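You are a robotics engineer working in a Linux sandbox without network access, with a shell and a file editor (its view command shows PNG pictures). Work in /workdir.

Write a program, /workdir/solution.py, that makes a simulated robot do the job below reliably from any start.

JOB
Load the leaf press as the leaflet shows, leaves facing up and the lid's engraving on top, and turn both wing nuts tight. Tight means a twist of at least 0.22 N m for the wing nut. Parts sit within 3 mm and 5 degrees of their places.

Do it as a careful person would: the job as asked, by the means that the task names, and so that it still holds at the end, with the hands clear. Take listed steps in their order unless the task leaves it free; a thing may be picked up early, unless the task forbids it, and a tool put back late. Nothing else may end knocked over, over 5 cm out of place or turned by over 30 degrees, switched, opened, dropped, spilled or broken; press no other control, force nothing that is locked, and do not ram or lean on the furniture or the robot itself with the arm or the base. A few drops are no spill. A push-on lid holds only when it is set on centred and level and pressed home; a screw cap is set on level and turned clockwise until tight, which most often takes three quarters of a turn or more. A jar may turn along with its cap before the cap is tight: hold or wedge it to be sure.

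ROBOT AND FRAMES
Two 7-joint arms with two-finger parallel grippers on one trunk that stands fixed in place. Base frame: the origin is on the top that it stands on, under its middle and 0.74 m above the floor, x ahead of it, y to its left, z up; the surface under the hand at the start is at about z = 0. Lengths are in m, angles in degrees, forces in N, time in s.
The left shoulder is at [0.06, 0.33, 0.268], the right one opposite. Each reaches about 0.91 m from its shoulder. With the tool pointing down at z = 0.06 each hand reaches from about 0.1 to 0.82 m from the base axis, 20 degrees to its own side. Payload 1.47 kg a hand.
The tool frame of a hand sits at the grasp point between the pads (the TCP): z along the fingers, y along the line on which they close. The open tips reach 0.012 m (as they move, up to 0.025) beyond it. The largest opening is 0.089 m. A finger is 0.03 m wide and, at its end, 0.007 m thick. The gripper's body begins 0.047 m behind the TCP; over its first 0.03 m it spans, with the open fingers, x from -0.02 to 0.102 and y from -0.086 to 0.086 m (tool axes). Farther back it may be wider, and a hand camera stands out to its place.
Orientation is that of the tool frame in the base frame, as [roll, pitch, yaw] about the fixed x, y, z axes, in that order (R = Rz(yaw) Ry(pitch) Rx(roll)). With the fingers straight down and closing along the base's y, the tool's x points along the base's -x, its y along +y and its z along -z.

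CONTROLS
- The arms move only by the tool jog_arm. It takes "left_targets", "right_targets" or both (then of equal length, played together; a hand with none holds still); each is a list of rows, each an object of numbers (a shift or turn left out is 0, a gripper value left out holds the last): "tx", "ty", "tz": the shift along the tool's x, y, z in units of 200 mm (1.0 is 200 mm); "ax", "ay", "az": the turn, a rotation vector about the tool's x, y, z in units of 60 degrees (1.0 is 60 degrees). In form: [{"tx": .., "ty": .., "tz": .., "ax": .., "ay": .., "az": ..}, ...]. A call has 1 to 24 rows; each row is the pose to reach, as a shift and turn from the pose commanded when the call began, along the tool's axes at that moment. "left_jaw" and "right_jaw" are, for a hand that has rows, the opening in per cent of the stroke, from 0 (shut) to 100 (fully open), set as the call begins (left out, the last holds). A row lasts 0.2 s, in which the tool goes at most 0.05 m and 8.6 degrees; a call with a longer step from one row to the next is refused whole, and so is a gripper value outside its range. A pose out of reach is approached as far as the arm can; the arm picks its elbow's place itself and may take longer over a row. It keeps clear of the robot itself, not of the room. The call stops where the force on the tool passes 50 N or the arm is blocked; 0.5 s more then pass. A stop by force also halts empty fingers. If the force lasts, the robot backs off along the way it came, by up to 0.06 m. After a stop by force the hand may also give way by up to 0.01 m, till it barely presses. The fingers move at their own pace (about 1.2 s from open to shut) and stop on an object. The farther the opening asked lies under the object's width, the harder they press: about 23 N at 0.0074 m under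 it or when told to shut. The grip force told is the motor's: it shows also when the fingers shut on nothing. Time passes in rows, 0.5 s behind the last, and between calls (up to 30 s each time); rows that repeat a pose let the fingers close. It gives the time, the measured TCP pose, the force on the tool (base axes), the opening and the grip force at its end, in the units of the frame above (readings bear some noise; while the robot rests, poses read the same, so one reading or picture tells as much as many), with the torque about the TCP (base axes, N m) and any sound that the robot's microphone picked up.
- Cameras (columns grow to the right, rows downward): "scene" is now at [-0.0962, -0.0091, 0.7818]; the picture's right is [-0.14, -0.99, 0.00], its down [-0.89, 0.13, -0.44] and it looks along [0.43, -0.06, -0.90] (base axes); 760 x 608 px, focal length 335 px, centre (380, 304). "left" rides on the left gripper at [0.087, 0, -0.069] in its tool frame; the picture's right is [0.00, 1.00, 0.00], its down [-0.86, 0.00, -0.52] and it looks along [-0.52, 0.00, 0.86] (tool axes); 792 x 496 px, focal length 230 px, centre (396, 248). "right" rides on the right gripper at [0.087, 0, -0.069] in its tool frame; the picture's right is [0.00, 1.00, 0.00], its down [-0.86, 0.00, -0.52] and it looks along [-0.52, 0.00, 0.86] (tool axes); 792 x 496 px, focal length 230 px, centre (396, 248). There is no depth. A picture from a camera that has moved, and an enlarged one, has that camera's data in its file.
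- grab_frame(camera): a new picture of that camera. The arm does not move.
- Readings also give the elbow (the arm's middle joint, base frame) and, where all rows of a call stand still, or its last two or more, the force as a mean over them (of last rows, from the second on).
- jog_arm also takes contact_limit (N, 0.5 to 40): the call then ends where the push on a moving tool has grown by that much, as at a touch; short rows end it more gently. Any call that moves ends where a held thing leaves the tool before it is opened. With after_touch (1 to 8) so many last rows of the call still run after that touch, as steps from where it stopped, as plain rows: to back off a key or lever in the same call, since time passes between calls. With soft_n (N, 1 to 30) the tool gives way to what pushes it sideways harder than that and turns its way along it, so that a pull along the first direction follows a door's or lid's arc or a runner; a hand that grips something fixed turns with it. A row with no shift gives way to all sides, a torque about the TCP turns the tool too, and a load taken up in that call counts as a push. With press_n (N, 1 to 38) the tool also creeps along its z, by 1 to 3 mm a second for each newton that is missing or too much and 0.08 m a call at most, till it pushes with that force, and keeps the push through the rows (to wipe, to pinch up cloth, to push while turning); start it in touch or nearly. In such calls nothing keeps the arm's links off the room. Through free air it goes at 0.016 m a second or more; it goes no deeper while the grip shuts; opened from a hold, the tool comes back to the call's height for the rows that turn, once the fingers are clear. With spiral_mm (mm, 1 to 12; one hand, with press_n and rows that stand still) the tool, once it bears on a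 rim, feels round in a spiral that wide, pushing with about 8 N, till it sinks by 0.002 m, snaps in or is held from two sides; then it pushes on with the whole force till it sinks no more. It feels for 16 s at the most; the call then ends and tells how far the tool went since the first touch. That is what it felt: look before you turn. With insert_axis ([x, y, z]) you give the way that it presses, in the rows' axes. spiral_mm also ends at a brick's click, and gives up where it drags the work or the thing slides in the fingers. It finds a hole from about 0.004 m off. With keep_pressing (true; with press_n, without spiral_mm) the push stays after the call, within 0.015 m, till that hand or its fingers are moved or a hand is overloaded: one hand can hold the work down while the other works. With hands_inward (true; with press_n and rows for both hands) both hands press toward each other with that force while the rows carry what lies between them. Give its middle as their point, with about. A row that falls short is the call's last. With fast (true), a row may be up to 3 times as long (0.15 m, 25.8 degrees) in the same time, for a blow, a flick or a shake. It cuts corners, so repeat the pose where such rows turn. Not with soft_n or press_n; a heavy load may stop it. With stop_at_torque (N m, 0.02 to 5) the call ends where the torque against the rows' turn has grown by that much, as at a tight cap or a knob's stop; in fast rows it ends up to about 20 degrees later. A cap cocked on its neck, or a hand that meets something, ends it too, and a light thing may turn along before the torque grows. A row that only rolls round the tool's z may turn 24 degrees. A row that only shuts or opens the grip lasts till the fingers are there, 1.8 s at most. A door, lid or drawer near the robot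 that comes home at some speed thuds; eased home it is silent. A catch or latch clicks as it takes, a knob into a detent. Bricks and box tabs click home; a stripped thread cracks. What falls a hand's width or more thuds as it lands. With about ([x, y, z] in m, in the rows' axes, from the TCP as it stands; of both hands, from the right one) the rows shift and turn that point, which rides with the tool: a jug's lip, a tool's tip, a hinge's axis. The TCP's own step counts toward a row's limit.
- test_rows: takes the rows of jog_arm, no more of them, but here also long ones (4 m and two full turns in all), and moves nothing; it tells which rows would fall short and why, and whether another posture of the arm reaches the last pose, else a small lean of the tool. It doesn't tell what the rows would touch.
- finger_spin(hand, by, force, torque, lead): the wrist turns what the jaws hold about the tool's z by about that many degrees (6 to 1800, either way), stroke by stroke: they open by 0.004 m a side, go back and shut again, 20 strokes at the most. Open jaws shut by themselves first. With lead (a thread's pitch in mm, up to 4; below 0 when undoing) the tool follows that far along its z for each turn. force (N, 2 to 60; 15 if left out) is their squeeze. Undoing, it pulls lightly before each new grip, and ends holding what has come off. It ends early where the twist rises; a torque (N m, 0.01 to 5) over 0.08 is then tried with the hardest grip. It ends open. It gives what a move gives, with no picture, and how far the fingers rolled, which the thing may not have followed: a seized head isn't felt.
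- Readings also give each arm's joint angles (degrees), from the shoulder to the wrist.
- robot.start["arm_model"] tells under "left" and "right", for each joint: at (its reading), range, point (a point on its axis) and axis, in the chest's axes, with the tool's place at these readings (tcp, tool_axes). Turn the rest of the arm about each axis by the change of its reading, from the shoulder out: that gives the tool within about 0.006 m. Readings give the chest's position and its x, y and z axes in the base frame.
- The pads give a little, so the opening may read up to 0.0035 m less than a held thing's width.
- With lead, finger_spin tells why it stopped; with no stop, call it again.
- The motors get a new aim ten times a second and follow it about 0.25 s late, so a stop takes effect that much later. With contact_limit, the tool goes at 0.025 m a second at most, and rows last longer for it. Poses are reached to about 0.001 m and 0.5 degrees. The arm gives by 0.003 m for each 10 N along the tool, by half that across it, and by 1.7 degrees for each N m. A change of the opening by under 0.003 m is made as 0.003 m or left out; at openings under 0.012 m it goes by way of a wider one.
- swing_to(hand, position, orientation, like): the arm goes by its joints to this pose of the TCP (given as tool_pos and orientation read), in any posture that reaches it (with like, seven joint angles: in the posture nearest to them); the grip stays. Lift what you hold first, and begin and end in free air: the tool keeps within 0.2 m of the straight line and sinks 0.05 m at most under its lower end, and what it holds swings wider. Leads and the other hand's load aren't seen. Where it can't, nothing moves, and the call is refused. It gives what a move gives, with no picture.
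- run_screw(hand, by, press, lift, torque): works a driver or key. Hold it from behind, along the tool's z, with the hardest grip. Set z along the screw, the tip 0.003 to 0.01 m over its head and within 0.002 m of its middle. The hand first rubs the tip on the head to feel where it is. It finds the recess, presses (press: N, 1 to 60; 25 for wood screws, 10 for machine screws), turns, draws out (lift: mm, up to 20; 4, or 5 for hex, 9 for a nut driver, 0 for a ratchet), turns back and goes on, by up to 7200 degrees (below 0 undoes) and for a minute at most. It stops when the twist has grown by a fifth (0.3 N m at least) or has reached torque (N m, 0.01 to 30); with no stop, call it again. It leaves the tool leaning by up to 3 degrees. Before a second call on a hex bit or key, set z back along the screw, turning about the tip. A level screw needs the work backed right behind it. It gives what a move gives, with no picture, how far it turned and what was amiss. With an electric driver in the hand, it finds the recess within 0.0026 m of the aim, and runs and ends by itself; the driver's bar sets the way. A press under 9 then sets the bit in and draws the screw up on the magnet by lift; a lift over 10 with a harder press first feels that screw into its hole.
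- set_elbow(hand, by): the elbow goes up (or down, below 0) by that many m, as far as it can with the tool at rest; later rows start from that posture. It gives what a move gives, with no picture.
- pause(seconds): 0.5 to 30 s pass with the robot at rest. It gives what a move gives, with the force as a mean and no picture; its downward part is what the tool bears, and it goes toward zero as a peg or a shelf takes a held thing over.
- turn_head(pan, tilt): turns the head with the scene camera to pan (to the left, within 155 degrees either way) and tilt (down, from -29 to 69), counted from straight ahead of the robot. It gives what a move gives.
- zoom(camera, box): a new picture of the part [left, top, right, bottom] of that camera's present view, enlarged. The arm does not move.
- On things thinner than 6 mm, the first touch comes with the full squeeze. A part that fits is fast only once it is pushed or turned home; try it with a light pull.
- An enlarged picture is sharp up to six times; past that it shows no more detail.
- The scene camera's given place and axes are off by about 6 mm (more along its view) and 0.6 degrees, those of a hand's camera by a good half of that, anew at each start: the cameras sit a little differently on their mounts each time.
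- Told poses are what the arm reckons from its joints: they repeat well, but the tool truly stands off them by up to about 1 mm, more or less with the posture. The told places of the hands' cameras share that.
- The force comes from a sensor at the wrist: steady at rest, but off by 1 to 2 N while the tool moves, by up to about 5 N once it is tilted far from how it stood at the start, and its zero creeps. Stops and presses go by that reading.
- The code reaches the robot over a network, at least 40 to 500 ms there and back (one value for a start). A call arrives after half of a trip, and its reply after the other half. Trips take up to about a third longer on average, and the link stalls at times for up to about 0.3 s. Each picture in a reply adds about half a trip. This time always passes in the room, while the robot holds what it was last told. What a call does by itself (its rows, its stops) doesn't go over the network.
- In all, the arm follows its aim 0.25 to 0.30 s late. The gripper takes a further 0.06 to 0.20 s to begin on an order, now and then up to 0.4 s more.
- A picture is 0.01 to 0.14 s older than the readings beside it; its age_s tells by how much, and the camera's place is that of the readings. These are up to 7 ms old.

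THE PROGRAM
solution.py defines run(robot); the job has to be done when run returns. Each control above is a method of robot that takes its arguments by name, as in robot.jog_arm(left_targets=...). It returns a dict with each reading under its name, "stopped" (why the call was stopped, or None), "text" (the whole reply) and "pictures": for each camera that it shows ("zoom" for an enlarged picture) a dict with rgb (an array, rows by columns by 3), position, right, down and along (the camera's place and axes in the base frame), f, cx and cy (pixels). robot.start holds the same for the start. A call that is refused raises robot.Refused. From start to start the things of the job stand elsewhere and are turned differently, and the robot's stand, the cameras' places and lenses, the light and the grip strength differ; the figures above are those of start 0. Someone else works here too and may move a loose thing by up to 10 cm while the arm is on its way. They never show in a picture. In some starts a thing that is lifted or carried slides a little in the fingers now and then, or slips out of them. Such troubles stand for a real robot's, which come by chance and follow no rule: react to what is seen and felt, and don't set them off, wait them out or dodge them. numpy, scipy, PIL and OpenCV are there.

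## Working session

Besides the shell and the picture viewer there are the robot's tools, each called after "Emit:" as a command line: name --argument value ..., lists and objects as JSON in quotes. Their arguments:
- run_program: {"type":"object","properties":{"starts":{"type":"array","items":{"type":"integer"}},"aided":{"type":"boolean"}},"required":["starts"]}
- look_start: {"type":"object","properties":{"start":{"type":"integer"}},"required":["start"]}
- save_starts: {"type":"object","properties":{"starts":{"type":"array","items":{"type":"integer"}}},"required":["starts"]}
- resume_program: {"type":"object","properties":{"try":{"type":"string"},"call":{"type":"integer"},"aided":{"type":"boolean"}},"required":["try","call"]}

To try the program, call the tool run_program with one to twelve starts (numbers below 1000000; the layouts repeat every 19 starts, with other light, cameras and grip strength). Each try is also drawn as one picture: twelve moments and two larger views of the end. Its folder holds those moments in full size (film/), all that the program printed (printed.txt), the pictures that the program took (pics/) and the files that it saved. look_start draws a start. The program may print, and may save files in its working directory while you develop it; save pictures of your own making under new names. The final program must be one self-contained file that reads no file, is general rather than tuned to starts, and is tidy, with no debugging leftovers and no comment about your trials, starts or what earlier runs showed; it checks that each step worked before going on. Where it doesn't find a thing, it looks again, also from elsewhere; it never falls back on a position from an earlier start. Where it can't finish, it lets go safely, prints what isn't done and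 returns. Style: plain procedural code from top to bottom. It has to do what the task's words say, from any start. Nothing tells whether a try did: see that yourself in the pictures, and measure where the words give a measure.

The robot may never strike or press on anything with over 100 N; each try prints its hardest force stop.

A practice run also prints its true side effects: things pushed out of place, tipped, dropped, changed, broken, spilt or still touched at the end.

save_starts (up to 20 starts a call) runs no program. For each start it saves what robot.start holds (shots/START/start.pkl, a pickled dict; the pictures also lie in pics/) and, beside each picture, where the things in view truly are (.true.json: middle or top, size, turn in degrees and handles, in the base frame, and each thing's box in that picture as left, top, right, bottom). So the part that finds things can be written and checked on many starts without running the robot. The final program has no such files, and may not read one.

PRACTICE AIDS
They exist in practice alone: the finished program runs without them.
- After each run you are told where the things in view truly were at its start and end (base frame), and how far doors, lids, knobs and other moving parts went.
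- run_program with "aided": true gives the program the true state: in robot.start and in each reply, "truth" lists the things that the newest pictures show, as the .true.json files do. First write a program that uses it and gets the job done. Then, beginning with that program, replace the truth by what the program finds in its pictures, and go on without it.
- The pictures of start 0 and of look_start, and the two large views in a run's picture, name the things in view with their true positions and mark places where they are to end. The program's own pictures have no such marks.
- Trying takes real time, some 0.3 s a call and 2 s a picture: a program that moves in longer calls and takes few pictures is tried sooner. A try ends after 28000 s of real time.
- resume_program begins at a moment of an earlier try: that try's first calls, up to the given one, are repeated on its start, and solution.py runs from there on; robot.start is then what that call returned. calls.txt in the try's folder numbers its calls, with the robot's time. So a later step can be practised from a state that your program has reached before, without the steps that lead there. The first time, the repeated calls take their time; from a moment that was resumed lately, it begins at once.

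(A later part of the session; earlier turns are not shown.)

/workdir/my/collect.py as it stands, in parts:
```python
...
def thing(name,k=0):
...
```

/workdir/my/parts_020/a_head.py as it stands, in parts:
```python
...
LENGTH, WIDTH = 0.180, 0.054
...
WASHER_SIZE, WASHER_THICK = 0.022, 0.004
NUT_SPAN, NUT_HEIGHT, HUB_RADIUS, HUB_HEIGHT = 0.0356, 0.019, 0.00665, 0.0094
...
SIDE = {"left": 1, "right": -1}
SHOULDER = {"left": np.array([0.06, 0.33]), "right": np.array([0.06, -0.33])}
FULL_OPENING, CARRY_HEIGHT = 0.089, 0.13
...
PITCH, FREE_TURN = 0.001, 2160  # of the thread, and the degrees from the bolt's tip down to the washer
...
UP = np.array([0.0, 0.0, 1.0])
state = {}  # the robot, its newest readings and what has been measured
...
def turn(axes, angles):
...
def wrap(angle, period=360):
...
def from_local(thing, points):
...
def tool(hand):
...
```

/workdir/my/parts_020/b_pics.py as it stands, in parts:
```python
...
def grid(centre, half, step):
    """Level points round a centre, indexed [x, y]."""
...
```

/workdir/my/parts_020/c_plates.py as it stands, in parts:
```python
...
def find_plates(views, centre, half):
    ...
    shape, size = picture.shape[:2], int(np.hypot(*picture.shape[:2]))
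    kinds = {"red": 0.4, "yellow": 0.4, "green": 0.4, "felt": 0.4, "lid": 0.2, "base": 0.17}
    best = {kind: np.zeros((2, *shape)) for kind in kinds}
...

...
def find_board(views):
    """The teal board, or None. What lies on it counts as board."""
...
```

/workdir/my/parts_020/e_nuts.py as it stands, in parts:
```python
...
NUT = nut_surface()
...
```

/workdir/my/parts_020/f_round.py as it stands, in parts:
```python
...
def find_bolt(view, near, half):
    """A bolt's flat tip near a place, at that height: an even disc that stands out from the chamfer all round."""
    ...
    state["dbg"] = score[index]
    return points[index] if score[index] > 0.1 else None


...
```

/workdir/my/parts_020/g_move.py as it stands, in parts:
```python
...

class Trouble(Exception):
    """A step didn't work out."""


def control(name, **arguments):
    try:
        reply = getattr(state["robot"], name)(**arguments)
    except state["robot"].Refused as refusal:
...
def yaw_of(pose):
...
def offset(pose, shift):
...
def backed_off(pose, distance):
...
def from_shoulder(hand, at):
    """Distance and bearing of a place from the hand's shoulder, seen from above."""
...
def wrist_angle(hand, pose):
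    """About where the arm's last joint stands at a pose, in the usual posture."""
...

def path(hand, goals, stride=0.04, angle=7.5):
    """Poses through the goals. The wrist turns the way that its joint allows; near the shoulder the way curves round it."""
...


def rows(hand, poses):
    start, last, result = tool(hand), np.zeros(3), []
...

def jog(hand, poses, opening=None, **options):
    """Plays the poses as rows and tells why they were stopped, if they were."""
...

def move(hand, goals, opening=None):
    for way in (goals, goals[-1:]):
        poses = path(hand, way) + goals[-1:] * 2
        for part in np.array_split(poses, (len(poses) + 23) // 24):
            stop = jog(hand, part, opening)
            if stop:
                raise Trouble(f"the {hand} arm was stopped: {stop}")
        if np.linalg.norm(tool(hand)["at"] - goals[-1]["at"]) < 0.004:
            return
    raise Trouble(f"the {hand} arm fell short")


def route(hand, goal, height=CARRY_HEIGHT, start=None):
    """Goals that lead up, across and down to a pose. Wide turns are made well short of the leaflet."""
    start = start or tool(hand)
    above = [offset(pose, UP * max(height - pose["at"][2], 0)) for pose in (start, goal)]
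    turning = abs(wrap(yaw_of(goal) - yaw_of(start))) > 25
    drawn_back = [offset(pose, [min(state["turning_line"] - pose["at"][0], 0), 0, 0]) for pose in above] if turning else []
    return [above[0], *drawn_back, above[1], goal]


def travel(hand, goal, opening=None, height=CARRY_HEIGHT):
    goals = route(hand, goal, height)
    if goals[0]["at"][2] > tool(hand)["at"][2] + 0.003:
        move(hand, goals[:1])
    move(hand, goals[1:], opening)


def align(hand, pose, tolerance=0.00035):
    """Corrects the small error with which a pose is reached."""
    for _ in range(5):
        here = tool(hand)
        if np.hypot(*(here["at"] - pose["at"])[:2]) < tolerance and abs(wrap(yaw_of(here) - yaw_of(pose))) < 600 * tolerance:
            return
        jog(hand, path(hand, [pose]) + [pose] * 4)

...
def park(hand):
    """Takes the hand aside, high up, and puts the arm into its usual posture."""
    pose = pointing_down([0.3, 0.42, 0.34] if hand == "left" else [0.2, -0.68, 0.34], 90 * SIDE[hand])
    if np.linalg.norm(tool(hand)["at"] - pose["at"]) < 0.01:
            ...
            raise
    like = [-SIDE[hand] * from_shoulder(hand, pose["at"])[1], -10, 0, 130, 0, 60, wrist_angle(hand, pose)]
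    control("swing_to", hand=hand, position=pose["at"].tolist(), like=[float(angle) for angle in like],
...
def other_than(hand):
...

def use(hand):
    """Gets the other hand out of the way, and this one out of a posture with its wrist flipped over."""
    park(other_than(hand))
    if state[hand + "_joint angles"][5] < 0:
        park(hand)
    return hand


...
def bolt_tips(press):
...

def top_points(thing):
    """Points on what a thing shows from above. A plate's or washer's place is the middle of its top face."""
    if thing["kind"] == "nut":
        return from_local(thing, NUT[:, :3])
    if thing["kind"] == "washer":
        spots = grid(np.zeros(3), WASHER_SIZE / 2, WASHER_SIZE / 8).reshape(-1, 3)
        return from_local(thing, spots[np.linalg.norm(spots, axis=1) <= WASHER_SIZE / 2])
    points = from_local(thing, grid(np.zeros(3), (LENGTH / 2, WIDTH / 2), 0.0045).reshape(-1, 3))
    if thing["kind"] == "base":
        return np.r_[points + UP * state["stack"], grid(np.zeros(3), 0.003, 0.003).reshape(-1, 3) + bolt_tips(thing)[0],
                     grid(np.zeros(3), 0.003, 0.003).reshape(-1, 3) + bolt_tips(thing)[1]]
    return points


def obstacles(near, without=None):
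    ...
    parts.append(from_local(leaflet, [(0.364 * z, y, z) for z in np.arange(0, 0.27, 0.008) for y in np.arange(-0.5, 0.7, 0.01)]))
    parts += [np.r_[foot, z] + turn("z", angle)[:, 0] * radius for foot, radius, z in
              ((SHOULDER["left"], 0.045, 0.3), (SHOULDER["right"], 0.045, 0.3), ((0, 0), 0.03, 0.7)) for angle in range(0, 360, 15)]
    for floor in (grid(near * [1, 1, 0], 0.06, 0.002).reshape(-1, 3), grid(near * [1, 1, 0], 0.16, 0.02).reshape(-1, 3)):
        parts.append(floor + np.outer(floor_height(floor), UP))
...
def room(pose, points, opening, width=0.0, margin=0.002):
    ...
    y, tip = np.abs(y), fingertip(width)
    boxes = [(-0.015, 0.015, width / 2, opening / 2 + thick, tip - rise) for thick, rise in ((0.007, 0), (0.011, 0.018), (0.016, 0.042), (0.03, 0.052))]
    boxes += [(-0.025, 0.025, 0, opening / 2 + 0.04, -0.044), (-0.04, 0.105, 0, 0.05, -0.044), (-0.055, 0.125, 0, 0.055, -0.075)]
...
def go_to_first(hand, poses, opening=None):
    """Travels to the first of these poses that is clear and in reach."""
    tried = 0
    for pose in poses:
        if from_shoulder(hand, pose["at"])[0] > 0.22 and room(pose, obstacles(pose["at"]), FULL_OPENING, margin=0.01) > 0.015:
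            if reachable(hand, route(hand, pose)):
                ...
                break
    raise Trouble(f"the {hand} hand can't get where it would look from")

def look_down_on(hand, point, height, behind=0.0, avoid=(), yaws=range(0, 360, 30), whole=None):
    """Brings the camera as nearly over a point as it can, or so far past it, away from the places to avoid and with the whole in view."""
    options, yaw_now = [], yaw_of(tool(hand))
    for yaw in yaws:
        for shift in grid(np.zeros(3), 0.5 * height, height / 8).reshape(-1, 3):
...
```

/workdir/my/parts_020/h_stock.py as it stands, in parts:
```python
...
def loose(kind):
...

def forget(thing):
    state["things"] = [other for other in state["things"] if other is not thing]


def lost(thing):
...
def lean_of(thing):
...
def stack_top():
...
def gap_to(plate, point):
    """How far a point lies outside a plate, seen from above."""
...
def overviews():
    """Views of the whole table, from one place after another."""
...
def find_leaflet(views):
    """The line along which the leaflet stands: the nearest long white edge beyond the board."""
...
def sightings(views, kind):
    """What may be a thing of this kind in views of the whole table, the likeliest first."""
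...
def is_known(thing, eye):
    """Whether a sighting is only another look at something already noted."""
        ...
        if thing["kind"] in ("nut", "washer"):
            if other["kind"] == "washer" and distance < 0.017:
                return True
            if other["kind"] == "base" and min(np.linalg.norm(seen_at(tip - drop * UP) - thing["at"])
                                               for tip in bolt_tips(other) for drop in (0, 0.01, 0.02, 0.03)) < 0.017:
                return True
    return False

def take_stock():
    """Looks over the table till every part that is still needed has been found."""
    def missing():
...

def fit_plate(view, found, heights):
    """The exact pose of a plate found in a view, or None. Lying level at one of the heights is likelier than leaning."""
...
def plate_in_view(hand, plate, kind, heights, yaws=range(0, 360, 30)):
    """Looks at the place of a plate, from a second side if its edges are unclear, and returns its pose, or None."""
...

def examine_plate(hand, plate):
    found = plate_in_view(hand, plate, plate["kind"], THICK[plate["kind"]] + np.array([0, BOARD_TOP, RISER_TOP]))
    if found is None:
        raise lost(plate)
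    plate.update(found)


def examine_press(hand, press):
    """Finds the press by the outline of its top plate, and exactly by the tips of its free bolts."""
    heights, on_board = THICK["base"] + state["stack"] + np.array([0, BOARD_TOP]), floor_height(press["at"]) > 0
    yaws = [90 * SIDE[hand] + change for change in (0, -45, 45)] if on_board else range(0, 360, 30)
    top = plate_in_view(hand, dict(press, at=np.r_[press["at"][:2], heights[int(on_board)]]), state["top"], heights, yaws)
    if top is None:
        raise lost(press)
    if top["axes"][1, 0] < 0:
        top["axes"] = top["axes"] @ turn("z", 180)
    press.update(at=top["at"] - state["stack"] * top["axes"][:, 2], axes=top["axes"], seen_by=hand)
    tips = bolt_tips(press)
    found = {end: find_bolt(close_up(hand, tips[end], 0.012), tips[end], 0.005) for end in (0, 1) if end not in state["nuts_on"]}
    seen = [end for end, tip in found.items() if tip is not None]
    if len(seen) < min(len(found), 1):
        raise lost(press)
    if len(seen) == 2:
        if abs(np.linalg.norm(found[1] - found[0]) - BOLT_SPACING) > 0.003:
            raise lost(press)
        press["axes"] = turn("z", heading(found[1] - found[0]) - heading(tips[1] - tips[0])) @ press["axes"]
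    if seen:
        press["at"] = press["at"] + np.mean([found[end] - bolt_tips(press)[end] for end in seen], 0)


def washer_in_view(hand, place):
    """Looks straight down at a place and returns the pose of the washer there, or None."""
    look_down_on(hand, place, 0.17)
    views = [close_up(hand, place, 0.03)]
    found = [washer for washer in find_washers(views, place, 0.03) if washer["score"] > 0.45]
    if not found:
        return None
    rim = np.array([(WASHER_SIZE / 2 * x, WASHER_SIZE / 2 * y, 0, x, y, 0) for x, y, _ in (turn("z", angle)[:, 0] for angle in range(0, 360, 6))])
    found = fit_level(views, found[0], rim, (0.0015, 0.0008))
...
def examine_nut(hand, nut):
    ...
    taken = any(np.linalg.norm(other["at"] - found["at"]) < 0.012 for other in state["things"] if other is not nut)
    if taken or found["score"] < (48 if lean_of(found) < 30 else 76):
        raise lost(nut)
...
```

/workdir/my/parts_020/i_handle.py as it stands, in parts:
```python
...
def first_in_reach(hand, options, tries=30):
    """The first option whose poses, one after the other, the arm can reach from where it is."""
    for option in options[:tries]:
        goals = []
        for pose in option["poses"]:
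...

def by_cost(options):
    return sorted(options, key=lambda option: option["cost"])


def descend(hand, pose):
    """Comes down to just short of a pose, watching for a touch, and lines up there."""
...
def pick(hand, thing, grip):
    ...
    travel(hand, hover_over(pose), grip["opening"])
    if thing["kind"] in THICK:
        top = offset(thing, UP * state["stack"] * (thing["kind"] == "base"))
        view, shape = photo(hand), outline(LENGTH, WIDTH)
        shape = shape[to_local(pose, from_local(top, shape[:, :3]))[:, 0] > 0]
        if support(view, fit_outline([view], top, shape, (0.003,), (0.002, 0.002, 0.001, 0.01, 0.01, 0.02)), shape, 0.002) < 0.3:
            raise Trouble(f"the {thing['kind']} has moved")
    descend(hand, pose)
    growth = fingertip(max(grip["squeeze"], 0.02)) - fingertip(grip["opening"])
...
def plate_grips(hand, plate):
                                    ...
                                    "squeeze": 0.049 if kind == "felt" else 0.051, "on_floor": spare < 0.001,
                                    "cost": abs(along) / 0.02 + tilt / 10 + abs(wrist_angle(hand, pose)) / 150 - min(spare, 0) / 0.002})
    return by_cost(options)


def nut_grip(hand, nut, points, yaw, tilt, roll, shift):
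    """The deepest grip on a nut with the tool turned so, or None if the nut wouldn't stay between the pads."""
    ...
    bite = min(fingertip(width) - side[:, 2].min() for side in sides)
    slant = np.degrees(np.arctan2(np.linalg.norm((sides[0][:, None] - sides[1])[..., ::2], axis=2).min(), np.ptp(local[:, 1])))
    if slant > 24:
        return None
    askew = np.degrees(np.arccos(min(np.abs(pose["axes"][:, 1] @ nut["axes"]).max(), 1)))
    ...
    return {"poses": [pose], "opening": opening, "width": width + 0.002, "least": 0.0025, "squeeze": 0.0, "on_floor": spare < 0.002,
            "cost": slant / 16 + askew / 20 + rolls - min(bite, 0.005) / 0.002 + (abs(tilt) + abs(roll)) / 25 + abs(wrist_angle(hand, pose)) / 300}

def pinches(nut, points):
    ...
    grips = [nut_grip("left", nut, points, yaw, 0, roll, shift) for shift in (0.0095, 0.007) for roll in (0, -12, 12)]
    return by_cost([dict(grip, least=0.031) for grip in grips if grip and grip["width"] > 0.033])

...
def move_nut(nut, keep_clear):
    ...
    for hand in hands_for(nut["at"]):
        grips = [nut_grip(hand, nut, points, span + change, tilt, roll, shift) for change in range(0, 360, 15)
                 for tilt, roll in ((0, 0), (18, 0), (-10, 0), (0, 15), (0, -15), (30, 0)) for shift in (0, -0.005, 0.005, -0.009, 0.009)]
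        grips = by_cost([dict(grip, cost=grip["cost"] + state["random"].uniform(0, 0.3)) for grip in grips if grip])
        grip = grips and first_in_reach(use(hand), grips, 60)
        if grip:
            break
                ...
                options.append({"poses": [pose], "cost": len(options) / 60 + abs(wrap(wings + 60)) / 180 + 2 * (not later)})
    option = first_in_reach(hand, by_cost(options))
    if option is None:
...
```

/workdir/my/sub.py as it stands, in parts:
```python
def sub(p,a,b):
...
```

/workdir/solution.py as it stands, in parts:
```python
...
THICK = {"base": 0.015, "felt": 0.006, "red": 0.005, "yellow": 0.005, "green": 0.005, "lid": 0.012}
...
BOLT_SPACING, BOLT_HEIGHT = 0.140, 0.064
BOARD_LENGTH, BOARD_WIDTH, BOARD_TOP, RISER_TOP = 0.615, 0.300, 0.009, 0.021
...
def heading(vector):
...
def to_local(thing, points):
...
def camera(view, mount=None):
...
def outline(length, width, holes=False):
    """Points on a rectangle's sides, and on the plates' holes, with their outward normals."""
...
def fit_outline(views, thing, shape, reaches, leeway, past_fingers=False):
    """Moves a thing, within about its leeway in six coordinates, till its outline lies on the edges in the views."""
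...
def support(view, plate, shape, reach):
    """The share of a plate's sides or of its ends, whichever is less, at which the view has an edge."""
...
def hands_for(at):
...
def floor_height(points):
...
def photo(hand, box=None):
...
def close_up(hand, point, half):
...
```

```bash
cd /workdir/runs; ls 021_start18; for s in 1 2 5 8 9 11 13 14 15 16 17 18; do echo "== $s: $(grep '!!' 021_start$s/trace.txt | sed 's/  */ /g' | cut -d' ' -f1,2,4- | cut -c1-70 | tr '\n' ';')"; done
```

```text
calls.txt
calls2.txt
film
film.png
log.pkl
pics
printed.txt
solution.py
state_0.pkl
state_26.pkl
state_351.pkl
state_383.pkl
state_426.pkl
state_53.pkl
trace.txt
== 1:  280 !! examine the base isn't where it was; 311 !! examine the base isn't where it was; 472 !! slip_over_bolts the felt doesn't go over the bolts; 981 !! examine the nut isn't where it was;1024 1524.2 examine the nut isn't where it was;1067 1590.3 examine the nut isn't where it was;1110 1656.4 examine the nut isn't where it was;1153 1722.5 examine the nut isn't where it was;
== 2:  155 !! pick the felt has moved; 365 !! load_layer the left arm was stopped: stopped in row 5 (left ha; 498 !! move_nut neither hand can get at a wing nut; 516 !! move_nut neither hand can get at a wing nut; 544 !! pick the fingers missed the nut; 576 !! pick the fingers missed the nut; 610 !! pick the fingers missed the nut;
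== 5:  128 !! examine the left hand can't get where it would look from; 166 !! examine the left hand can't get where it would look from; 204 !! examine the left hand can't get where it would look from; 246 !! examine the left hand can't get where it would look from; 284 !! examine the left hand can't get where it would look from; 322 !! examine the left hand can't get where it would look from; 360 !! examine the left hand can't get where it would look from;
== 8:  650 !! move_nut neither hand can get at a wing nut; 690 !! move_nut neither hand can get at a wing nut; 730 !! move_nut neither hand can get at a wing nut; 765 !! move_nut neither hand can get at a wing nut; 809 !! move_nut neither hand can get at a wing nut; 851 !! move_nut neither hand can get at a wing nut; 891 !! move_nut neither hand can get at a wing nut;
== 9: 
== 11:  419 !! load_washer the left arm was stopped: stopped in row 6 (left h; 573 !! start_nut the nut slipped out; 599 !! examine the nut isn't where it was; 623 !! examine the nut isn't where it was; 635 !! examine the nut isn't where it was; 655 !! examine the nut isn't where it was; 667 !! examine the nut isn't where it was; 700 !! examine the nut isn't where it was; 713 !! examine the nut isn't where it was; 713 !! load_nut can't find: nut; 733 !! examine the nut isn't where it was; 758 !! examine the nut isn't where it was; 770 !! examine the nut isn't where it was; 790 !! examine the nut isn't where it was; 802 !! examine the nut isn't where it was; 835 !! examine the nut isn't where it was; 835 !! load_nut can't find: nut; 855 !! examine the nut isn't where it was; 867 !! examine the nut isn't where it was; 879 !! examine the nut isn't where it was; 904 !! examine the nut isn't where it was; 916 !! examine the nut isn't where it was; 936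 !! examine the nut isn't where it was; 948 !! examine the nut isn't where it was; 981 !! examine the nut isn't where it was; 993 !! examine the nut isn't where it was; 993 !! load_nut can't find: nut;1013 1667.9 examine the nut isn't where it was;1038 1716.8 examine the nut isn't where it was;1058 1739.4 examine the nut isn't where it was;1070 1754.2 examine the nut isn't where it was;1103 1810.1 examine the nut isn't where it was;1103 1810.1 load_nut can't find: nut;1123 1833.1 examine the nut isn't where it was;1135 1848.4 examine the nut isn't where it was;1147 1863.6 examine the nut isn't where it was;1172 1913.0 examine the nut isn't where it was;1184 1927.8 examine the nut isn't where it was;1196 1943.2 examine the nut isn't where it was;1216 1966.0 examine the nut isn't where it was;1228 1980.2 examine the nut isn't where it was;1261 2036.5 examine the nut isn't where it was;1276 2056.9 examine the nut isn't where it was;1276 2056.9 load_nut can't find: nut;1296 2081.0 examine the nut isn't where it was;1320 2118.9 examine the nut isn't where it was;1332 2133.6 examine the nut isn't where it was;1352 2155.9 examine the nut isn't where it was;1364 2170.6 examine the nut isn't where it was;1397 2227.1 examine the nut isn't where it was;1412 2247.0 examine the nut isn't where it was;1412 2247.0 load_nut can't find: nut;
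== 13:  812 !! move_nut the right arm was stopped: stopped in row 21 (right h;
== 14:  122 !! examine the nut isn't where it was; 137 !! examine the nut isn't where it was; 149 !! examine the nut isn't where it was; 202 !! examine the nut isn't where it was; 217 !! examine the nut isn't where it was; 229 !! examine the nut isn't where it was; 281 !! examine the nut isn't where it was; 296 !! examine the nut isn't where it was; 308 !! examine the nut isn't where it was; 331 !! examine the nut isn't where it was; 343 !! examine the nut isn't where it was; 355 !! examine the nut isn't where it was; 367 !! examine the nut isn't where it was; 419 !! examine the nut isn't where it was; 434 !! examine the nut isn't where it was; 446 !! examine the nut isn't where it was; 446 !! load_layer can't find: nut; 498 !! examine the nut isn't where it was; 513 !! examine the nut isn't where it was; 525 !! examine the nut isn't where it was; 577 !! examine the nut isn't where it was; 592 !! examine the nut isn't where it was; 604 !! examine the nut isn't where it was; 653 !! examine the nut isn't where it was; 668 !! examine the nut isn't where it was; 680 !! examine the nut isn't where it was; 702 !! examine the nut isn't where it was; 714 !! examine the nut isn't where it was; 726 !! examine the nut isn't where it was; 738 !! examine the nut isn't where it was; 763 !! examine the nut isn't where it was; 805 !! examine the nut isn't where it was; 820 !! examine the nut isn't where it was; 820 !! load_layer can't find: nut; 872 !! examine the nut isn't where it was; 884 !! examine the nut isn't where it was; 898 !! examine the nut isn't where it was; 951 !! examine the nut isn't where it was; 966 !! examine the nut isn't where it was; 978 !! examine the nut isn't where it was;1031 1351.9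 examine the nut isn't where it was;1046 1378.7 examine the nut isn't where it was;1058 1394.2 examine the nut isn't where it was;1081 1436.0 examine the nut isn't where it was;1093 1451.1 examine the nut isn't where it was;1105 1468.1 examine the nut isn't where it was;1117 1482.5 examine the nut isn't where it was;1172 1545.0 examine the nut isn't where it was;1187 1571.7 examine the nut isn't where it was;1202 1605.3 examine the nut isn't where it was;1202 1605.3 load_layer can't find: nut;1254 1666.4 examine the nut isn't where it was;1266 1685.5 examine the nut isn't where it was;1280 1705.8 examine the nut isn't where it was;1331 1748.5 examine the nut isn't where it was;1346 1775.0 examine the nut isn't where it was;1358 1791.5 examine the nut isn't where it was;1407 1837.6 examine the nut isn't where it was;1422 1863.9 examine the nut isn't where it was;1434 1878.7 examine the nut isn't where it was;1457 1920.1 examine the nut isn't where it was;1469 1934.7 examine the nut isn't where it was;1481 1950.9 examine the nut isn't where it was;1493 1967.8 examine the nut isn't where it was;1545 2028.6 examine the nut isn't where it was;1560 2055.4 examine the nut isn't where it was;1574 2077.5 examine the nut isn't where it was;1574 2077.5 load_layer can't find: nut;1626 2138.3 examine the nut isn't where it was;1641 2165.5 examine the nut isn't where it was;1656 2198.8 examine the nut isn't where it was;1703 2235.3 examine the nut isn't where it was;1718 2263.2 examine the nut isn't where it was;1733 2296.7 examine the nut isn't where it was;1789 2361.7 examine the nut isn't where it was;1804 2388.7 examine the nut isn't where it was;1816 2403.7 examine the nut isn't where it was;1838 2433.8 examine the nut isn't where it was;1850 2449.8 examine the nut isn't where it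 was;1862 2465.0 examine the nut isn't where it was;1874 2479.5 examine the nut isn't where it was;1928 2541.1 examine the nut isn't where it was;1940 2558.7 examine the nut isn't where it was;1952 2575.7 examine the nut isn't where it was;1952 2575.7 load_layer can't find: nut;2004 2638.0 examine the nut isn't where it was;2016 2657.3 examine the nut isn't where it was;2030 2678.0 examine the nut isn't where it was;2082 2721.7 examine the nut isn't where it was;2097 2748.4 examine the nut isn't where it was;2109 2765.4 examine the nut isn't where it was;2161 2812.9 examine the nut isn't where it was;2176 2840.4 examine the nut isn't where it was;2188 2857.4 examine the nut isn't where it was;2211 2899.1 examine the nut isn't where it was;2223 2915.2 examine the nut isn't where it was;2235 2930.3 examine the nut isn't where it was;2247 2947.2 examine the nut isn't where it was;2301 3009.1 examine the nut isn't where it was;2316 3036.0 examine the nut isn't where it was;2328 3051.1 examine the nut isn't where it was;2328 3051.1 load_layer can't find: nut;2378 3106.6 examine the nut isn't where it was;2393 3133.4 examine the nut isn't where it was;2408 3166.7 examine the nut isn't where it was;2458 3204.1 examine the nut isn't where it was;2473 3232.0 examine the nut isn't where it was;2485 3247.3 examine the nut isn't where it was;2538 3307.2 examine the nut isn't where it was;2553 3333.8 examine the nut isn't where it was;2565 3349.2 examine the nut isn't where it was;2588 3391.2 examine the nut isn't where it was;2600 3405.6 examine the nut isn't where it was;2612 3421.0 examine the nut isn't where it was;2624 3437.1 examine the nut isn't where it was;2679 3499.7 examine the nut isn't where it was;2694 3525.9 examine the nut isn't where it was;2708 3547.2 examine the nut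 isn't where it was;2708 3547.2 load_layer can't find: nut;
== 15:  259 !! load_layer jog_arm was refused: row 1 steps farther than a row; 382 !! load_layer jog_arm was refused: row 1 steps farther than a row; 505 !! load_layer jog_arm was refused: row 1 steps farther than a row; 636 !! load_layer jog_arm was refused: row 1 steps farther than a row; 767 !! load_layer jog_arm was refused: row 1 steps farther than a row; 769 !! recover jog_arm was refused: row 1 steps farther than a row ca;
== 16:  454 !! pick the fingers missed the nut; 500 !! pick the fingers missed the nut; 722 !! examine the nut isn't where it was; 751 !! examine the base isn't where it was; 915 !! start_nut the wing nut doesn't take the thread;1035 1731.5 start_nut the wing nut doesn't take the thread;
== 17:  430 !! pick the fingers missed the nut; 450 !! examine the nut isn't where it was; 663 !! start_nut the wing nut doesn't take the thread; 775 !! start_nut the wing nut doesn't take the thread; 888 !! start_nut the wing nut doesn't take the thread;1006 1462.1 start_nut the wing nut doesn't take the thread;1127 1626.0 start_nut the wing nut doesn't take the thread;
== 18:  130 !! examine the left hand can't get where it would look from; 145 !! examine the nut isn't where it was; 157 !! examine the nut isn't where it was; 447 !! load_layer the right arm was stopped: stopped in row 6 (right ; 533 !! load_layer the right arm was stopped: stopped in row 12 (right; 565 !! examine the base isn't where it was; 577 !! examine the base isn't where it was; 581 !! examine the base isn't where it was; 598 !! examine the base isn't where it was; 610 !! examine the base isn't where it was; 614 !! examine the base isn't where it was; 639 !! examine the base isn't where it was; 643 !! examine the base isn't where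 it was; 643 !! load_layer can't find: base; 655 !! examine the base isn't where it was; 659 !! examine the base isn't where it was; 676 !! examine the base isn't where it was; 688 !! examine the base isn't where it was; 692 !! examine the base isn't where it was; 717 !! examine the base isn't where it was; 721 !! examine the base isn't where it was; 721 !! load_layer can't find: base; 733 !! examine the base isn't where it was; 737 !! examine the base isn't where it was; 754 !! examine the base isn't where it was; 766 !! examine the base isn't where it was; 770 !! examine the base isn't where it was; 795 !! examine the base isn't where it was; 799 !! examine the base isn't where it was; 799 !! load_layer can't find: base; 811 !! examine the base isn't where it was; 815 !! examine the base isn't where it was; 832 !! examine the base isn't where it was; 844 !! examine the base isn't where it was; 848 !! examine the base isn't where it was; 873 !! examine the base isn't where it was; 877 !! examine the base isn't where it was; 877 !! load_layer can't find: base;
```

```bash
cd /workdir/my; cat res.py | head -60; cat sub.py; cat build.sh; cat mkres.py; python - <<'E'
from sub import sub
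g='g_move.py'
sub(g,'''class Trouble(Exception):
    """A step didn't work out."""
''','''class Trouble(Exception):
    """A step didn't work out."""


class NoView(Trouble):
    """A hand can't get where it would look from."""
''')
import re
s=open('parts/g_move.py').read()
a=s.index('def path(');b=s.index('def rows(')
s=s[:a]+'''def crowding(pose):
    """0 where the wrist is well away from the columns that carry the arms; at over 2 neither arm gets there."""
    return max(0.21 - min(from_shoulder(hand, backed_off(pose, 0.27)["at"])[0] for hand in SIDE), 0) / 0.03


def path(hand, goals, stride=0.04, angle=7.5):
    """Poses through the goals. The wrist turns the way that its joint allows; near the shoulder the way curves round it."""
    start, wrist, poses = tool(hand), state[hand + "_joint angles"][6], []
    for leg, goal in enumerate(goals):
        ends = np.array([from_shoulder(hand, pose["at"]) for pose in (start, goal)])
        spin = wrap(yaw_of(goal) - yaw_of(start))
        wrist += SIDE[hand] * (spin - ends[1, 1] + ends[0, 1])
        if abs(wrist) > 180:
            spin, wrist = spin - SIDE[hand] * np.sign(wrist) * 360, wrap(wrist)
        lean = Rotation.from_matrix(start["axes"].T @ turn("z", -spin) @ goal["axes"]).as_rotvec()
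        line = np.linspace(start["at"], goal["at"], 50)
        outward = line[:, :2] - SHOULDER[hand]
        line[:, :2] += outward * np.maximum(np.linspace(*np.minimum(ends[:, 0], 0.29), 50) / np.hypot(*outward.T) - 1, 0)[:, None]
        along = np.r_[0, np.cumsum(np.linalg.norm(np.diff(line, axis=0), axis=1) + 1e-9)]
        if along[-1] < 0.001 and abs(spin) + np.degrees(np.linalg.norm(lean)) < 0.5 and goal is not goals[-1]:
            continue
        rolls = along[-1] < 0.002 and np.linalg.norm(lean) < 0.01 and goal["axes"][2, 2] < -0.9998
        count = int(max(along[-1] / stride, np.hypot(spin, np.degrees(np.linalg.norm(lean))) / (max(angle, 18) if rolls else angle))) + 1
        poses += [{"at": np.array([np.interp(part * along[-1], along, coordinate) for coordinate in line.T]), "leg": leg,
                   "axes": turn("z", part * spin) @ start["axes"] @ Rotation.from_rotvec(part * lean).as_matrix()}
                  for part in np.arange(1, count + 1) / count]
        start = goal
    return poses


'''+s[b:]
a=s.index('def move(');b=s.index('def travel(')
s=s[:a]+'''def move(hand, goals, opening=None):
    """Goes through the goals in as many calls as that takes, and tries once more where the arm falls short."""
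    shortfalls = 0
    while shortfalls < 2:
        poses = path(hand, goals)
        part = (poses + poses[-1:] * 2)[:24]
        stop = jog(hand, part, opening)
        if stop:
            raise Trouble(f"the {hand} arm was stopped: {stop}")
        here = tool(hand)
        gaps = [np.linalg.norm(here["at"] - pose["at"]) + 0.03 * np.linalg.norm(here["axes"] - pose["axes"]) for pose in part]
        if len(poses) < 23 and gaps[-1] < 0.005:
            return
        shortfalls += len(poses) < 23 or gaps[-1] > 0.015
        goals = goals[part[np.argmin(gaps)]["leg"]:]
    raise Trouble(f"the {hand} arm fell short")


def turning_place(hand, pose):
    """The pose moved to the nearest place where the hand can swing round, clear of the leaflet, the columns and the mast."""
    spots = grid(pose["at"], 0.25, 0.01).reshape(-1, 3)
    own, other, mast = (np.hypot(*(spots[:, :2] - foot).T) for foot in (SHOULDER[hand], SHOULDER[other_than(hand)], (0, 0)))
    free = (spots[:, 0] <= state["turning_line"]) & (spots[:, 0] > 0.15) & (own > 0.28) & (other > 0.27) & (mast > 0.21)
    return dict(pose, at=spots[np.argmin(np.linalg.norm(spots - pose["at"], axis=1) + ~free + np.maximum(own - 0.68, 0))])


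def route(hand, goal, height=CARRY_HEIGHT, start=None):
    """Goals that lead up, across and down to a pose. Wide turns are made where there is room for them."""
    start = start or tool(hand)
    above = [offset(pose, UP * max(height - pose["at"][2], 0)) for pose in (start, goal)]
    turning = abs(wrap(yaw_of(goal) - yaw_of(start))) > 25 or abs(wrist_angle(hand, goal) - wrist_angle(hand, start)) > 180
    return [above[0], *[turning_place(hand, pose) for pose in above if turning], above[1], goal]


'''+s[b:]
open('parts/g_move.py','w').write(s)
sub(g,'''[0.3, 0.42, 0.34] if hand == "left" else [0.2, -0.68, 0.34]''','''[0.3, 0.42, 0.34] if hand == "left" else [0.25, -0.78, 0.3]''')
sub(g,'''[1], -10, 0, 130, 0, 60, wrist_angle''','''[1], 0, 0, 115, 0, 65, wrist_angle''')
sub(g,'''    if state[hand + "_joint angles"][5] < 0:
        park(hand)
    return hand
''','''    if state[hand + "_joint angles"][5] < 0 and not state["held"]:
        park(hand)
''')
sub(g,'''def top_points(thing):
    """Points on what a thing shows from above. A plate's or washer's place is the middle of its top face."""
    if thing["kind"] == "nut":
        return from_local(thing, NUT[:, :3])
    if thing["kind"] == "washer":
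        spots = grid(np.zeros(3), WASHER_SIZE / 2, WASHER_SIZE / 8).reshape(-1, 3)
        return from_local(thing, spots[np.linalg.norm(spots, axis=1) <= WASHER_SIZE / 2])
    points = from_local(thing, grid(np.zeros(3), (LENGTH / 2, WIDTH / 2), 0.0045).reshape(-1, 3))
    if thing["kind"] == "base":
        return np.r_[points + UP * state["stack"], grid(np.zeros(3), 0.003, 0.003).reshape(-1, 3) + bolt_tips(thing)[0],
                     grid(np.zeros(3), 0.003, 0.003).reshape(-1, 3) + bolt_tips(thing)[1]]
    return points
''','''def nut_middle(press, end):
    """Where the middle of the nut on a bolt is, going by how far it has been turned."""
    return bolt_tips(press)[end] + UP * (NUT_HEIGHT / 2 - PITCH * min(state["nuts_on"].get(end, 0), FREE_TURN) / 360)


def disc(centre, radius):
    spots = grid(np.zeros(3), radius, radius / 4).reshape(-1, 3)
    return centre + spots[np.linalg.norm(spots, axis=1) <= radius]


def top_points(thing):
    """Points on what a thing shows from above. A plate's or washer's place is the middle of its top face."""
    if thing["kind"] == "nut":
        return from_local(thing, NUT[:, :3])
    if thing["kind"] == "washer":
        return disc(thing["at"], WASHER_SIZE / 2)
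    points = from_local(thing, grid(np.zeros(3), (LENGTH / 2, WIDTH / 2), 0.0045).reshape(-1, 3))
    if thing["kind"] != "base":
        return points
    return np.vstack([points + UP * state["stack"], *(disc(tip, 0.003) for tip in bolt_tips(thing)),
                      *(disc(nut_middle(thing, end) + UP * NUT_HEIGHT / 2, 0.017) for end in state["nuts_on"])])
''')
sub(g,'''    parts += [np.r_[foot, z] + turn("z", angle)[:, 0] * radius for foot, radius, z in
              ((SHOULDER["left"], 0.045, 0.3), (SHOULDER["right"], 0.045, 0.3), ((0, 0), 0.03, 0.7)) for angle in range(0, 360, 15)]
''','''    parts += [disc(np.r_[foot, z], radius + 0.02 * (z < 0.02)) for z in (0.015, 0.08, 0.15, 0.22, 0.3, 0.45)
              for foot, radius in ((SHOULDER["left"], 0.045), (SHOULDER["right"], 0.045), ((0, 0), 0.03)) if z <= 0.3 or radius < 0.04]
''')
sub(g,'''((0.007, 0), (0.011, 0.018), (0.016, 0.042), (0.03, 0.052))''','''((0.007, 0), (0.014, 0.017), (0.019, 0.039), (0.033, 0.05))''')
sub(g,'''    tried = 0
    for pose in poses:
        if from_shoulder(hand, pose["at"])[0] > 0.22 and room''','''    use(hand)
    tried = 0
    for pose in poses:
        if from_shoulder(hand, pose["at"])[0] > 0.22 and crowding(pose) < 1.5 and room''')
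sub(g,'''    raise Trouble(f"the {hand} hand can't get where it would look from")''','''    raise NoView(f"the {hand} hand can't get where it would look from")''')
sub(g,'''    options, yaw_now = [], yaw_of(tool(hand))
''','''    use(hand)
    options, yaw_now = [], yaw_of(tool(hand))
''')
sub(g,'''    use(hand)
    tried = 0
''','''    tried = 0
''')
E
grep -n "use(" parts/*.py
```

```text
def _main(robot):
    begin(robot); state['turning_line']=0.38
    park('left'); park('right')
    def swing(hand,pose,like):
        try: r=control("swing_to", hand=hand, position=pose["at"].tolist(), like=[float(a) for a in like], orientation=Rotation.from_matrix(pose["axes"]).as_euler("xyz", degrees=True).tolist()); print('swing',r['time'],np.round(state[hand+'_joint angles']),state[hand+'_elbow'])
        except Trouble as t: print(t)
    def table(hand,foot,rs,bs,hub):
        why={}
        for b in bs:
            for r in rs:
                o=''
                for yaw in range(0,360,30):
                    p=np.r_[foot+r*turn('z',b)[:2,0],0.035]
                    h=hub(b)
                    goals=[pointing_down(h,yaw),pointing_down(np.r_[p[:2],0.13],yaw),pointing_down(p,yaw)]
                    t=control('test_rows',**rows(hand,path(hand,goals,0.2,45)))['text']
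                    ok='every row' in t
                    o+='+' if ok else 'o' if 'another posture' in t else '.'
                    if not ok: k=t.split(': ')[2][:40] if t.count(': ')>1 else t[:60]; why[k]=why.get(k,0)+1
                print(hand,b,r,o)
        print(why)
    R=SHOULDER['right']
    def jit(hand,p,yaw):
        travel(hand,pointing_down(p,yaw)); E=[]
        for k in range(8):
            q=pointing_down(np.array(p)+[0.001*(k%3-1),0.001*(k%2),0.002*(k%2)],yaw); move(hand,[q]); E.append((tool(hand)['at']-q['at'])*1e3)
        print('jit',np.round(np.std(E,0),2),np.round(np.mean(E,0),2),np.round(state[hand+'_joint angles']))
    jit('right',[0.33,-0.3,0.13],-90)
    travel('right',pointing_down([0.3,-0.55,0.22],-90))
    table('right',R,(0.13,0.16),(-60,0,60),lambda b:np.r_[R+0.3*turn('z',b/2)[:2,0],0.13])
    swing('right',pointing_down([0.3,-0.55,0.22],-90),[-42,0,0,120,172,-65,45])
    table('right',R,(0.1,0.13,0.16),(-60,0,60),lambda b:np.r_[R+0.3*turn('z',b/2)[:2,0],0.13])
    def go(p,yaw):
        pose=pointing_down(p,yaw)
        for part in np.array_split([{"at":tool('right')['at']+(pose['at']-tool('right')['at'])*k/20,"axes":turn('z',wrap(yaw-yaw_of(tool('right')))*k/20)@tool('right')['axes']} for k in range(1,21)],1): print(jog('right',list(part)+[pose]*2),np.round(tool('right')['at'],4),np.round(state['right_joint angles']))
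    go([0.33,-0.3,0.13],-90); E=[]
    for k in range(8):
        q=pointing_down(np.array([0.33,-0.3,0.13])+[0.001*(k%3-1),0.001*(k%2),0.002*(k%2)],-90); jog('right',[q]*3); E.append((tool('right')['at']-q['at'])*1e3)
    print('jit',np.round(np.std(E,0),2),np.round(np.mean(E,0),2),np.round(state['right_joint angles']))
    go([0.2,-0.33,0.1],-90); go([0.17,-0.4,0.1],-120); go([0.33,-0.4,0.13],-180); go([0.4,-0.2,0.13],-120); go([0.3,-0.55,0.22],-90)
    for pk,like in (([0.2,-0.68,0.34],[-68,-10,0,130,0,60,-158]),([0.25,-0.78,0.28],[-67,0,0,110,0,70,-158]),([0.06,-0.8,0.28],[-90,0,0,110,0,70,-170])):
        swing('right',pointing_down(pk,-90),like)
        travel('left',pointing_down([0.33,-0.1,0.2],180))
        table('left',R,(0.11,0.14),(0,40,80),lambda b:np.array([0.32,-0.2,0.13]))
def sub(p,a,b):
    p='/workdir/my/parts/'+p; s=open(p).read(); assert s.count(a)==1,(p,a,s.count(a)); open(p,'w').write(s.replace(a,b))
#!/bin/bash
cd /workdir/my; cat parts/*.py > ../solution.py
for f in "$@"; do cat $f >> ../solution.py; done
python -m pyflakes ../solution.py 2>/dev/null; python -c "import ast;ast.parse(open('/workdir/solution.py').read())"; wc -l ../solution.py
import sys,base64,zlib
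run,call,steps=sys.argv[1],int(sys.argv[2]),sys.argv[3]
b=base64.b64encode(zlib.compress(open(f'/workdir/runs/{run}/state_{call}.pkl','rb').read())).decode()
open('res.py','w').write(f'''
def _main(robot):
    import base64,zlib
    state.update(_pk.loads(zlib.decompress(base64.b64decode("{b}"))))
    state.update(robot.start,robot=robot); _N[0]={call}; state['nuts_on']=dict(state['nuts_on'] or {{}})
    try:
        for step,arg in [{steps}]: persist(step,arg)
        print("DONE")
    except Trouble as t: print("Stopped",t)
    recover(); park("left"); park("right")
''')
parts/g_move.py:180:def use(hand):
parts/g_move.py:315:    use(hand)
parts/h_stock.py:38:        pose = with_eye_at(use(hand), [x, middle + y, z], yaw)
parts/h_stock.py:126:                            examine(use(hands_for(thing["at"])[0]), thing)
parts/h_stock.py:238:        pose = with_eye_at(use(hand), np.add(eye, (0, 0.15 if hand == "left" else 0, 0)), 180)
parts/i_handle.py:215:        grip = grips and first_in_reach(use(hand), grips, 60)
parts/j_job.py:22:            examine(use(hands_for(nut["at"])[0]), nut)
parts/j_job.py:35:            examine(use(hand), plate)
parts/j_job.py:132:    examine(use(min(SIDE, key=lambda hand: tool(hand)["at"][2])), press)
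parts/j_job.py:163:        examine(use(hand), washer)
parts/j_job.py:338:    look_down_on(use(hand), middle, 0.15)
parts/j_job.py:356:        examine(use(looking), nut)
parts/j_job.py:360:        if 65 < lean < 105 and in_reach and tipped is not nut and tip_over(use("left"), nut):
parts/j_job.py:362:        elif not (105 <= lean < 122 and in_reach and use("left") and stand_up(nut)):
parts/j_job.py:370:    examine(use(hand_for_bolt(end)), loose("base")[0])
```

```bash
cd /workdir/my; python - <<'E'
from sub import sub
h='h_stock.py'
sub(h,'''def forget(thing):
    state["things"] = [other for other in state["things"] if other is not thing]
''','''def missing(kind):
    return len(loose(kind)) < state["needed"].count(kind)


def forget(thing):
    state["things"] = [other for other in state["things"] if other is not thing]
    state["searched"].discard(thing["kind"])
''')
sub(h,'''        pose = with_eye_at(use(hand), [x, middle + y, z], yaw)
''','''        use(hand)
        pose = with_eye_at(hand, [x, middle + y, z], yaw)
''')
sub(h,'''        pose = with_eye_at(use(hand), np.add(eye, (0, 0.15 if hand == "left" else 0, 0)), 180)
''','''        use(hand)
        pose = with_eye_at(hand, np.add(eye, (0, 0.15 if hand == "left" else 0, 0)), 180)
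''')
sub(h,'''            if other["kind"] == "washer" and distance < 0.017:
                return True
''','''            if other["kind"] == "washer" and distance < 0.017:
                return True
            if other["kind"] in ("red", "yellow", "green", "felt") and gap_to(other, thing["at"]) == 0:
                return True
''')
s=open('parts/h_stock.py').read()
a=s.index('def take_stock(');b=s.index('def fit_plate(')
s=s[:a]+'''def take_stock(kinds):
    """Looks over the table for the missing things of these kinds, unless that has just been in vain."""
    kinds = [kind for kind in dict.fromkeys(kinds) if missing(kind) and kind not in state["searched"]]
    for views in overviews() if kinds else ():
        state["board"] = find_board(views) or state["board"]
        if "seen" not in state["leaflet"]:
            state["leaflet"] = dict(find_leaflet(views), seen=True)
        for kind in filter(missing, kinds):
            for thing in sightings(views, kind):
                if missing(kind) and not is_known(thing, camera(views[0])["at"]):
                    state["things"].append(thing)
                    try:
                        if kind in ("base", "nut"):
                            examine(thing)
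                    except Trouble:
                        forget(thing)
        if not any(map(missing, kinds)):
            break
    state["searched"].update(filter(missing, kinds))


def find(kind):
    """The loose things of a kind, of which there has to be one."""
    if not loose(kind):
        state["searched"].discard(kind)
    take_stock([kind])
    if not loose(kind):
        raise Trouble(f"can't find the {kind}")
    return loose(kind)


def examine(thing, hand=None):
    """Measures a thing's pose from close by, with the other hand if this one gets no view. A thing that isn't there is forgotten."""
    measure = {"base": examine_press, "washer": examine_washer, "nut": examine_nut}.get(thing["kind"], examine_plate)
    hand = hand or hands_for(thing["at"])[0]
    try:
        measure(hand, thing)
    except NoView:
        measure(other_than(hand), thing)


def in_place(view, plate, beyond, way):
    """Whether a view shows the part of a plate's outline that lies beyond a point where it is expected."""
    shape = outline(LENGTH, WIDTH)
    shape = shape[(from_local(plate, shape[:, :3]) - beyond) @ way > 0]
    return support(view, fit_outline([view], plate, shape, (0.003,), (0.002, 0.002, 0.001, 0.01, 0.01, 0.02)), shape, 0.002) >= 0.3


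'''+s[b:]
a=s.index('def examine_plate(');b=s.index('def washer_in_view(')
s=s[:a]+'''def examine_plate(hand, plate):
    floors = [0, BOARD_TOP, RISER_TOP] + [stack_top()["at"][2] for press in loose("base") if gap_to(press, plate["at"]) == 0]
    found = plate_in_view(hand, plate, plate["kind"], THICK[plate["kind"]] + np.array(floors))
    if found is None:
        raise lost(plate)
    plate.update(found)


def bolt_from_above(hand, tip):
    look_down_on(hand, tip, 0.15)
    return find_bolt(close_up(hand, tip, 0.012), tip, 0.005)


def examine_press(hand, press):
    """Finds the press by the outline of its top plate, and exactly by the tips of its free bolts."""
    heights, on_board = THICK["base"] + state["stack"] + np.array([0, BOARD_TOP]), floor_height(press["at"]) > 0
    yaws = [90 * SIDE[hand] + change for change in (0, -45, 45)] if on_board else range(0, 360, 30)
    top = plate_in_view(hand, dict(press, at=np.r_[press["at"][:2], heights[int(on_board)]]), state["top"], heights, yaws)
    if top is not None:
        press.update(at=top["at"] - state["stack"] * top["axes"][:, 2], axes=top["axes"] @ turn("z", 180 * (top["axes"][1, 0] < 0)))
    elif "seen_by" not in press:
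        raise lost(press)
    tips, free = bolt_tips(press), [end for end in (0, 1) if end not in state["nuts_on"]]
    found = {end: find_bolt(close_up(hand, tips[end], 0.012), tips[end], 0.004) for end in free}
    found = {end: bolt_from_above(hand, tips[end]) if tip is None else tip for end, tip in found.items()}
    seen = [end for end, tip in found.items() if tip is not None]
    if len(seen) < (max(len(free), 1) if top is None else state["top"] in ("base", "felt")):
        raise lost(press)
    if len(seen) == 2:
        if abs(np.linalg.norm(found[1] - found[0]) - BOLT_SPACING) > 0.003:
            raise lost(press)
        press["axes"] = turn("z", heading(found[1] - found[0]) - heading(tips[1] - tips[0])) @ press["axes"]
    if seen:
        press["at"] = press["at"] + np.mean([found[end] - bolt_tips(press)[end] for end in seen], 0)
    press["seen_by"] = hand


'''+s[b:]
open('parts/h_stock.py','w').write(s)
sub(h,'''    if taken or found["score"] < (48 if lean_of(found) < 30 else 76):''','''    if taken or found["score"] < 50:''')
sub('f_round.py','score[index] > 0.1 else None','score[index] > 0.24 else None')
sub('c_plates.py','''{"red": 0.4, "yellow": 0.4, "green": 0.4, "felt": 0.4, "lid"''','''{"red": 0.22, "yellow": 0.22, "green": 0.22, "felt": 0.3, "lid"''')

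i='i_handle.py'
sub(i,'''    """The first option whose poses, one after the other, the arm can reach from where it is."""
    for option in options[:tries]:
''','''    """The cheapest option whose poses, one after the other, the arm can reach from where it is."""
    options = [option for option in options if crowding(option["poses"][-1]) < 2]
    if options:
        use(hand)
    for option in sorted(options, key=lambda option: option.get("cost", 0) + crowding(option["poses"][-1]))[:tries]:
''')
sub(i,'''def by_cost(options):
    return sorted(options, key=lambda option: option["cost"])


''','')
sub(i,'''    if thing["kind"] in THICK:
        top = offset(thing, UP * state["stack"] * (thing["kind"] == "base"))
        view, shape = photo(hand), outline(LENGTH, WIDTH)
        shape = shape[to_local(pose, from_local(top, shape[:, :3]))[:, 0] > 0]
        if support(view, fit_outline([view], top, shape, (0.003,), (0.002, 0.002, 0.001, 0.01, 0.01, 0.02)), shape, 0.002) < 0.3:
            raise Trouble(f"the {thing['kind']} has moved")
''','''    top = stack_top() if thing["kind"] == "base" else thing
    if thing["kind"] in THICK and not in_place(photo(hand), top, pose["at"], pose["axes"][:, 0]):
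        raise Trouble(f"the {thing['kind']} has moved")
''')
sub(i,'''- min(spare, 0) / 0.002})
    return by_cost(options)
''','''- min(spare, 0) / 0.002})
    return options
''')
sub(i,'''    slant = np.degrees(np.arctan2(np.linalg.norm((sides[0][:, None] - sides[1])[..., ::2], axis=2).min(), np.ptp(local[:, 1])))
    if slant > 24:
''','''    shifts = cv2.convexHull(np.float32((sides[0][:, None] - sides[1])[..., ::2].reshape(-1, 2) / np.ptp(local[:, 1])))
    slant = np.degrees(np.arctan(max(-cv2.pointPolygonTest(shifts, (0, 0), True), 0)))  # of the line between the pads' touches
    if slant > 20:
''')
sub(i,'''"cost": slant / 16 + askew / 20 + rolls - min(bite, 0.005) / 0.002 +''','''"cost": slant / 5 + askew / 20 + rolls - min(bite, 0.005) / 0.0012 +''')
sub(i,'''    return by_cost([dict(grip, least=0.031) for grip in grips if grip and grip["width"] > 0.033])''','''    return [dict(grip, least=0.031) for grip in grips if grip and grip["width"] > 0.033]''')
sub(i,'''        grips = [nut_grip(hand, nut, points, span + change, tilt, roll, shift) for change in range(0, 360, 15)
                 for tilt, roll in ((0, 0), (18, 0), (-10, 0), (0, 15), (0, -15), (30, 0)) for shift in (0, -0.005, 0.005, -0.009, 0.009)]
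        grips = by_cost([dict(grip, cost=grip["cost"] + state["random"].uniform(0, 0.3)) for grip in grips if grip])
        grip = grips and first_in_reach(use(hand), grips, 60)
''','''        grips = [nut_grip(hand, nut, points, span + change, tilt, roll, shift) for change in range(0, 360, 15)
                 for tilt in (0, -12, 15, 30) for roll in (0, -13, 13, -26, 26) for shift in (0, -0.005, 0.005, -0.009, 0.009)]
        grip = first_in_reach(hand, [dict(grip, cost=grip["cost"] + state["random"].uniform(0, 0.3)) for grip in grips if grip], 80)
''')
sub(i,'''first_in_reach(hand, by_cost(options))''','''first_in_reach(hand, options)''')
E
grep -n "def twist" -B3 -A8 res_head17.py | head -5; ls *.py | tr '\n' ' '; grep -n "pause\|twist\|feel" ../runs/023_start17/solution.py | tail -22
```

```text
ba.py ba2.py collect.py dev.py eng.py geo.py k2.py kin.py ld.py lib0.py mkres.py mont.py mount.py off.py off2.py res.py res_head17.py sub.py t1.py t2.py t20.py t21.py t22.py t23.py t3.py t4.py t5.py t6.py t7.py t8.py t9.py tab.py tr.py x1.py x2.py 1226:    feel(hand, stroke, 3)
1337:    """From the place at which the held thing would rest on the bolts' tips, feels its way down past them."""
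1342:        feel(hand, -0.012 * UP, 3)
1356:        feel(hand, UP * (0.005 - drop), 8, 0.003)
1357:    feel(hand, UP * (height - 0.001 - held_thing()["at"][2]), 3)
1495:    if feel(hand, UP * (pose["at"][2] - tool(hand)["at"][2]), 3):
1534:        unloaded = control("pause", seconds=0.6)[hand + "_ft_force"][2]
1535:        if feel(hand, -0.008 * UP, 3):
1538:            if control("pause", seconds=0.6)[hand + "_ft_force"][2] < unloaded - 0.7:
1549:def twist(hand, angle, count, sink=0.0, **options):
1558:    """Presses on a seated nut, turns it on in small steps and tells whether the twist grew to that of a tight one."""
1559:    twist(hand, 0, 2, 2 * PRESS_DEPTH)
1561:        twist(hand, 1.2, 2)
1565:    twist(hand, 0, 2, -2 * PRESS_DEPTH)
1575:        twist(hand, 0, 2, parts * PRESS_DEPTH)
1576:        seated = any(twist(hand, stroke / parts, 11 * parts, stop_at_torque=SEATED) for _ in range(parts))
1580:            twist(hand, 0, 2, -parts * PRESS_DEPTH)
1785:        r=control("pause",seconds=0.6); print(tag,'z',round(seated['at'][2]*1e3,1),'yaw',round(yaw_of(seated),1),'pull',r[hand+'_ft_force'],r[hand+'_tool_pos'])
1787:        if not ok: feel(hand,-0.008*UP,3)
1790:        twist(hand,0,2,d); print(state[hand+'_ft_force'],state[hand+'_tool_pos'],state[hand+'_orientation'])
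1791:        twist(hand,0,2,-d)
1794:        twist(hand,a,2); print(state[hand+'_ft_force'],state[hand+'_wrist_torque'])
```

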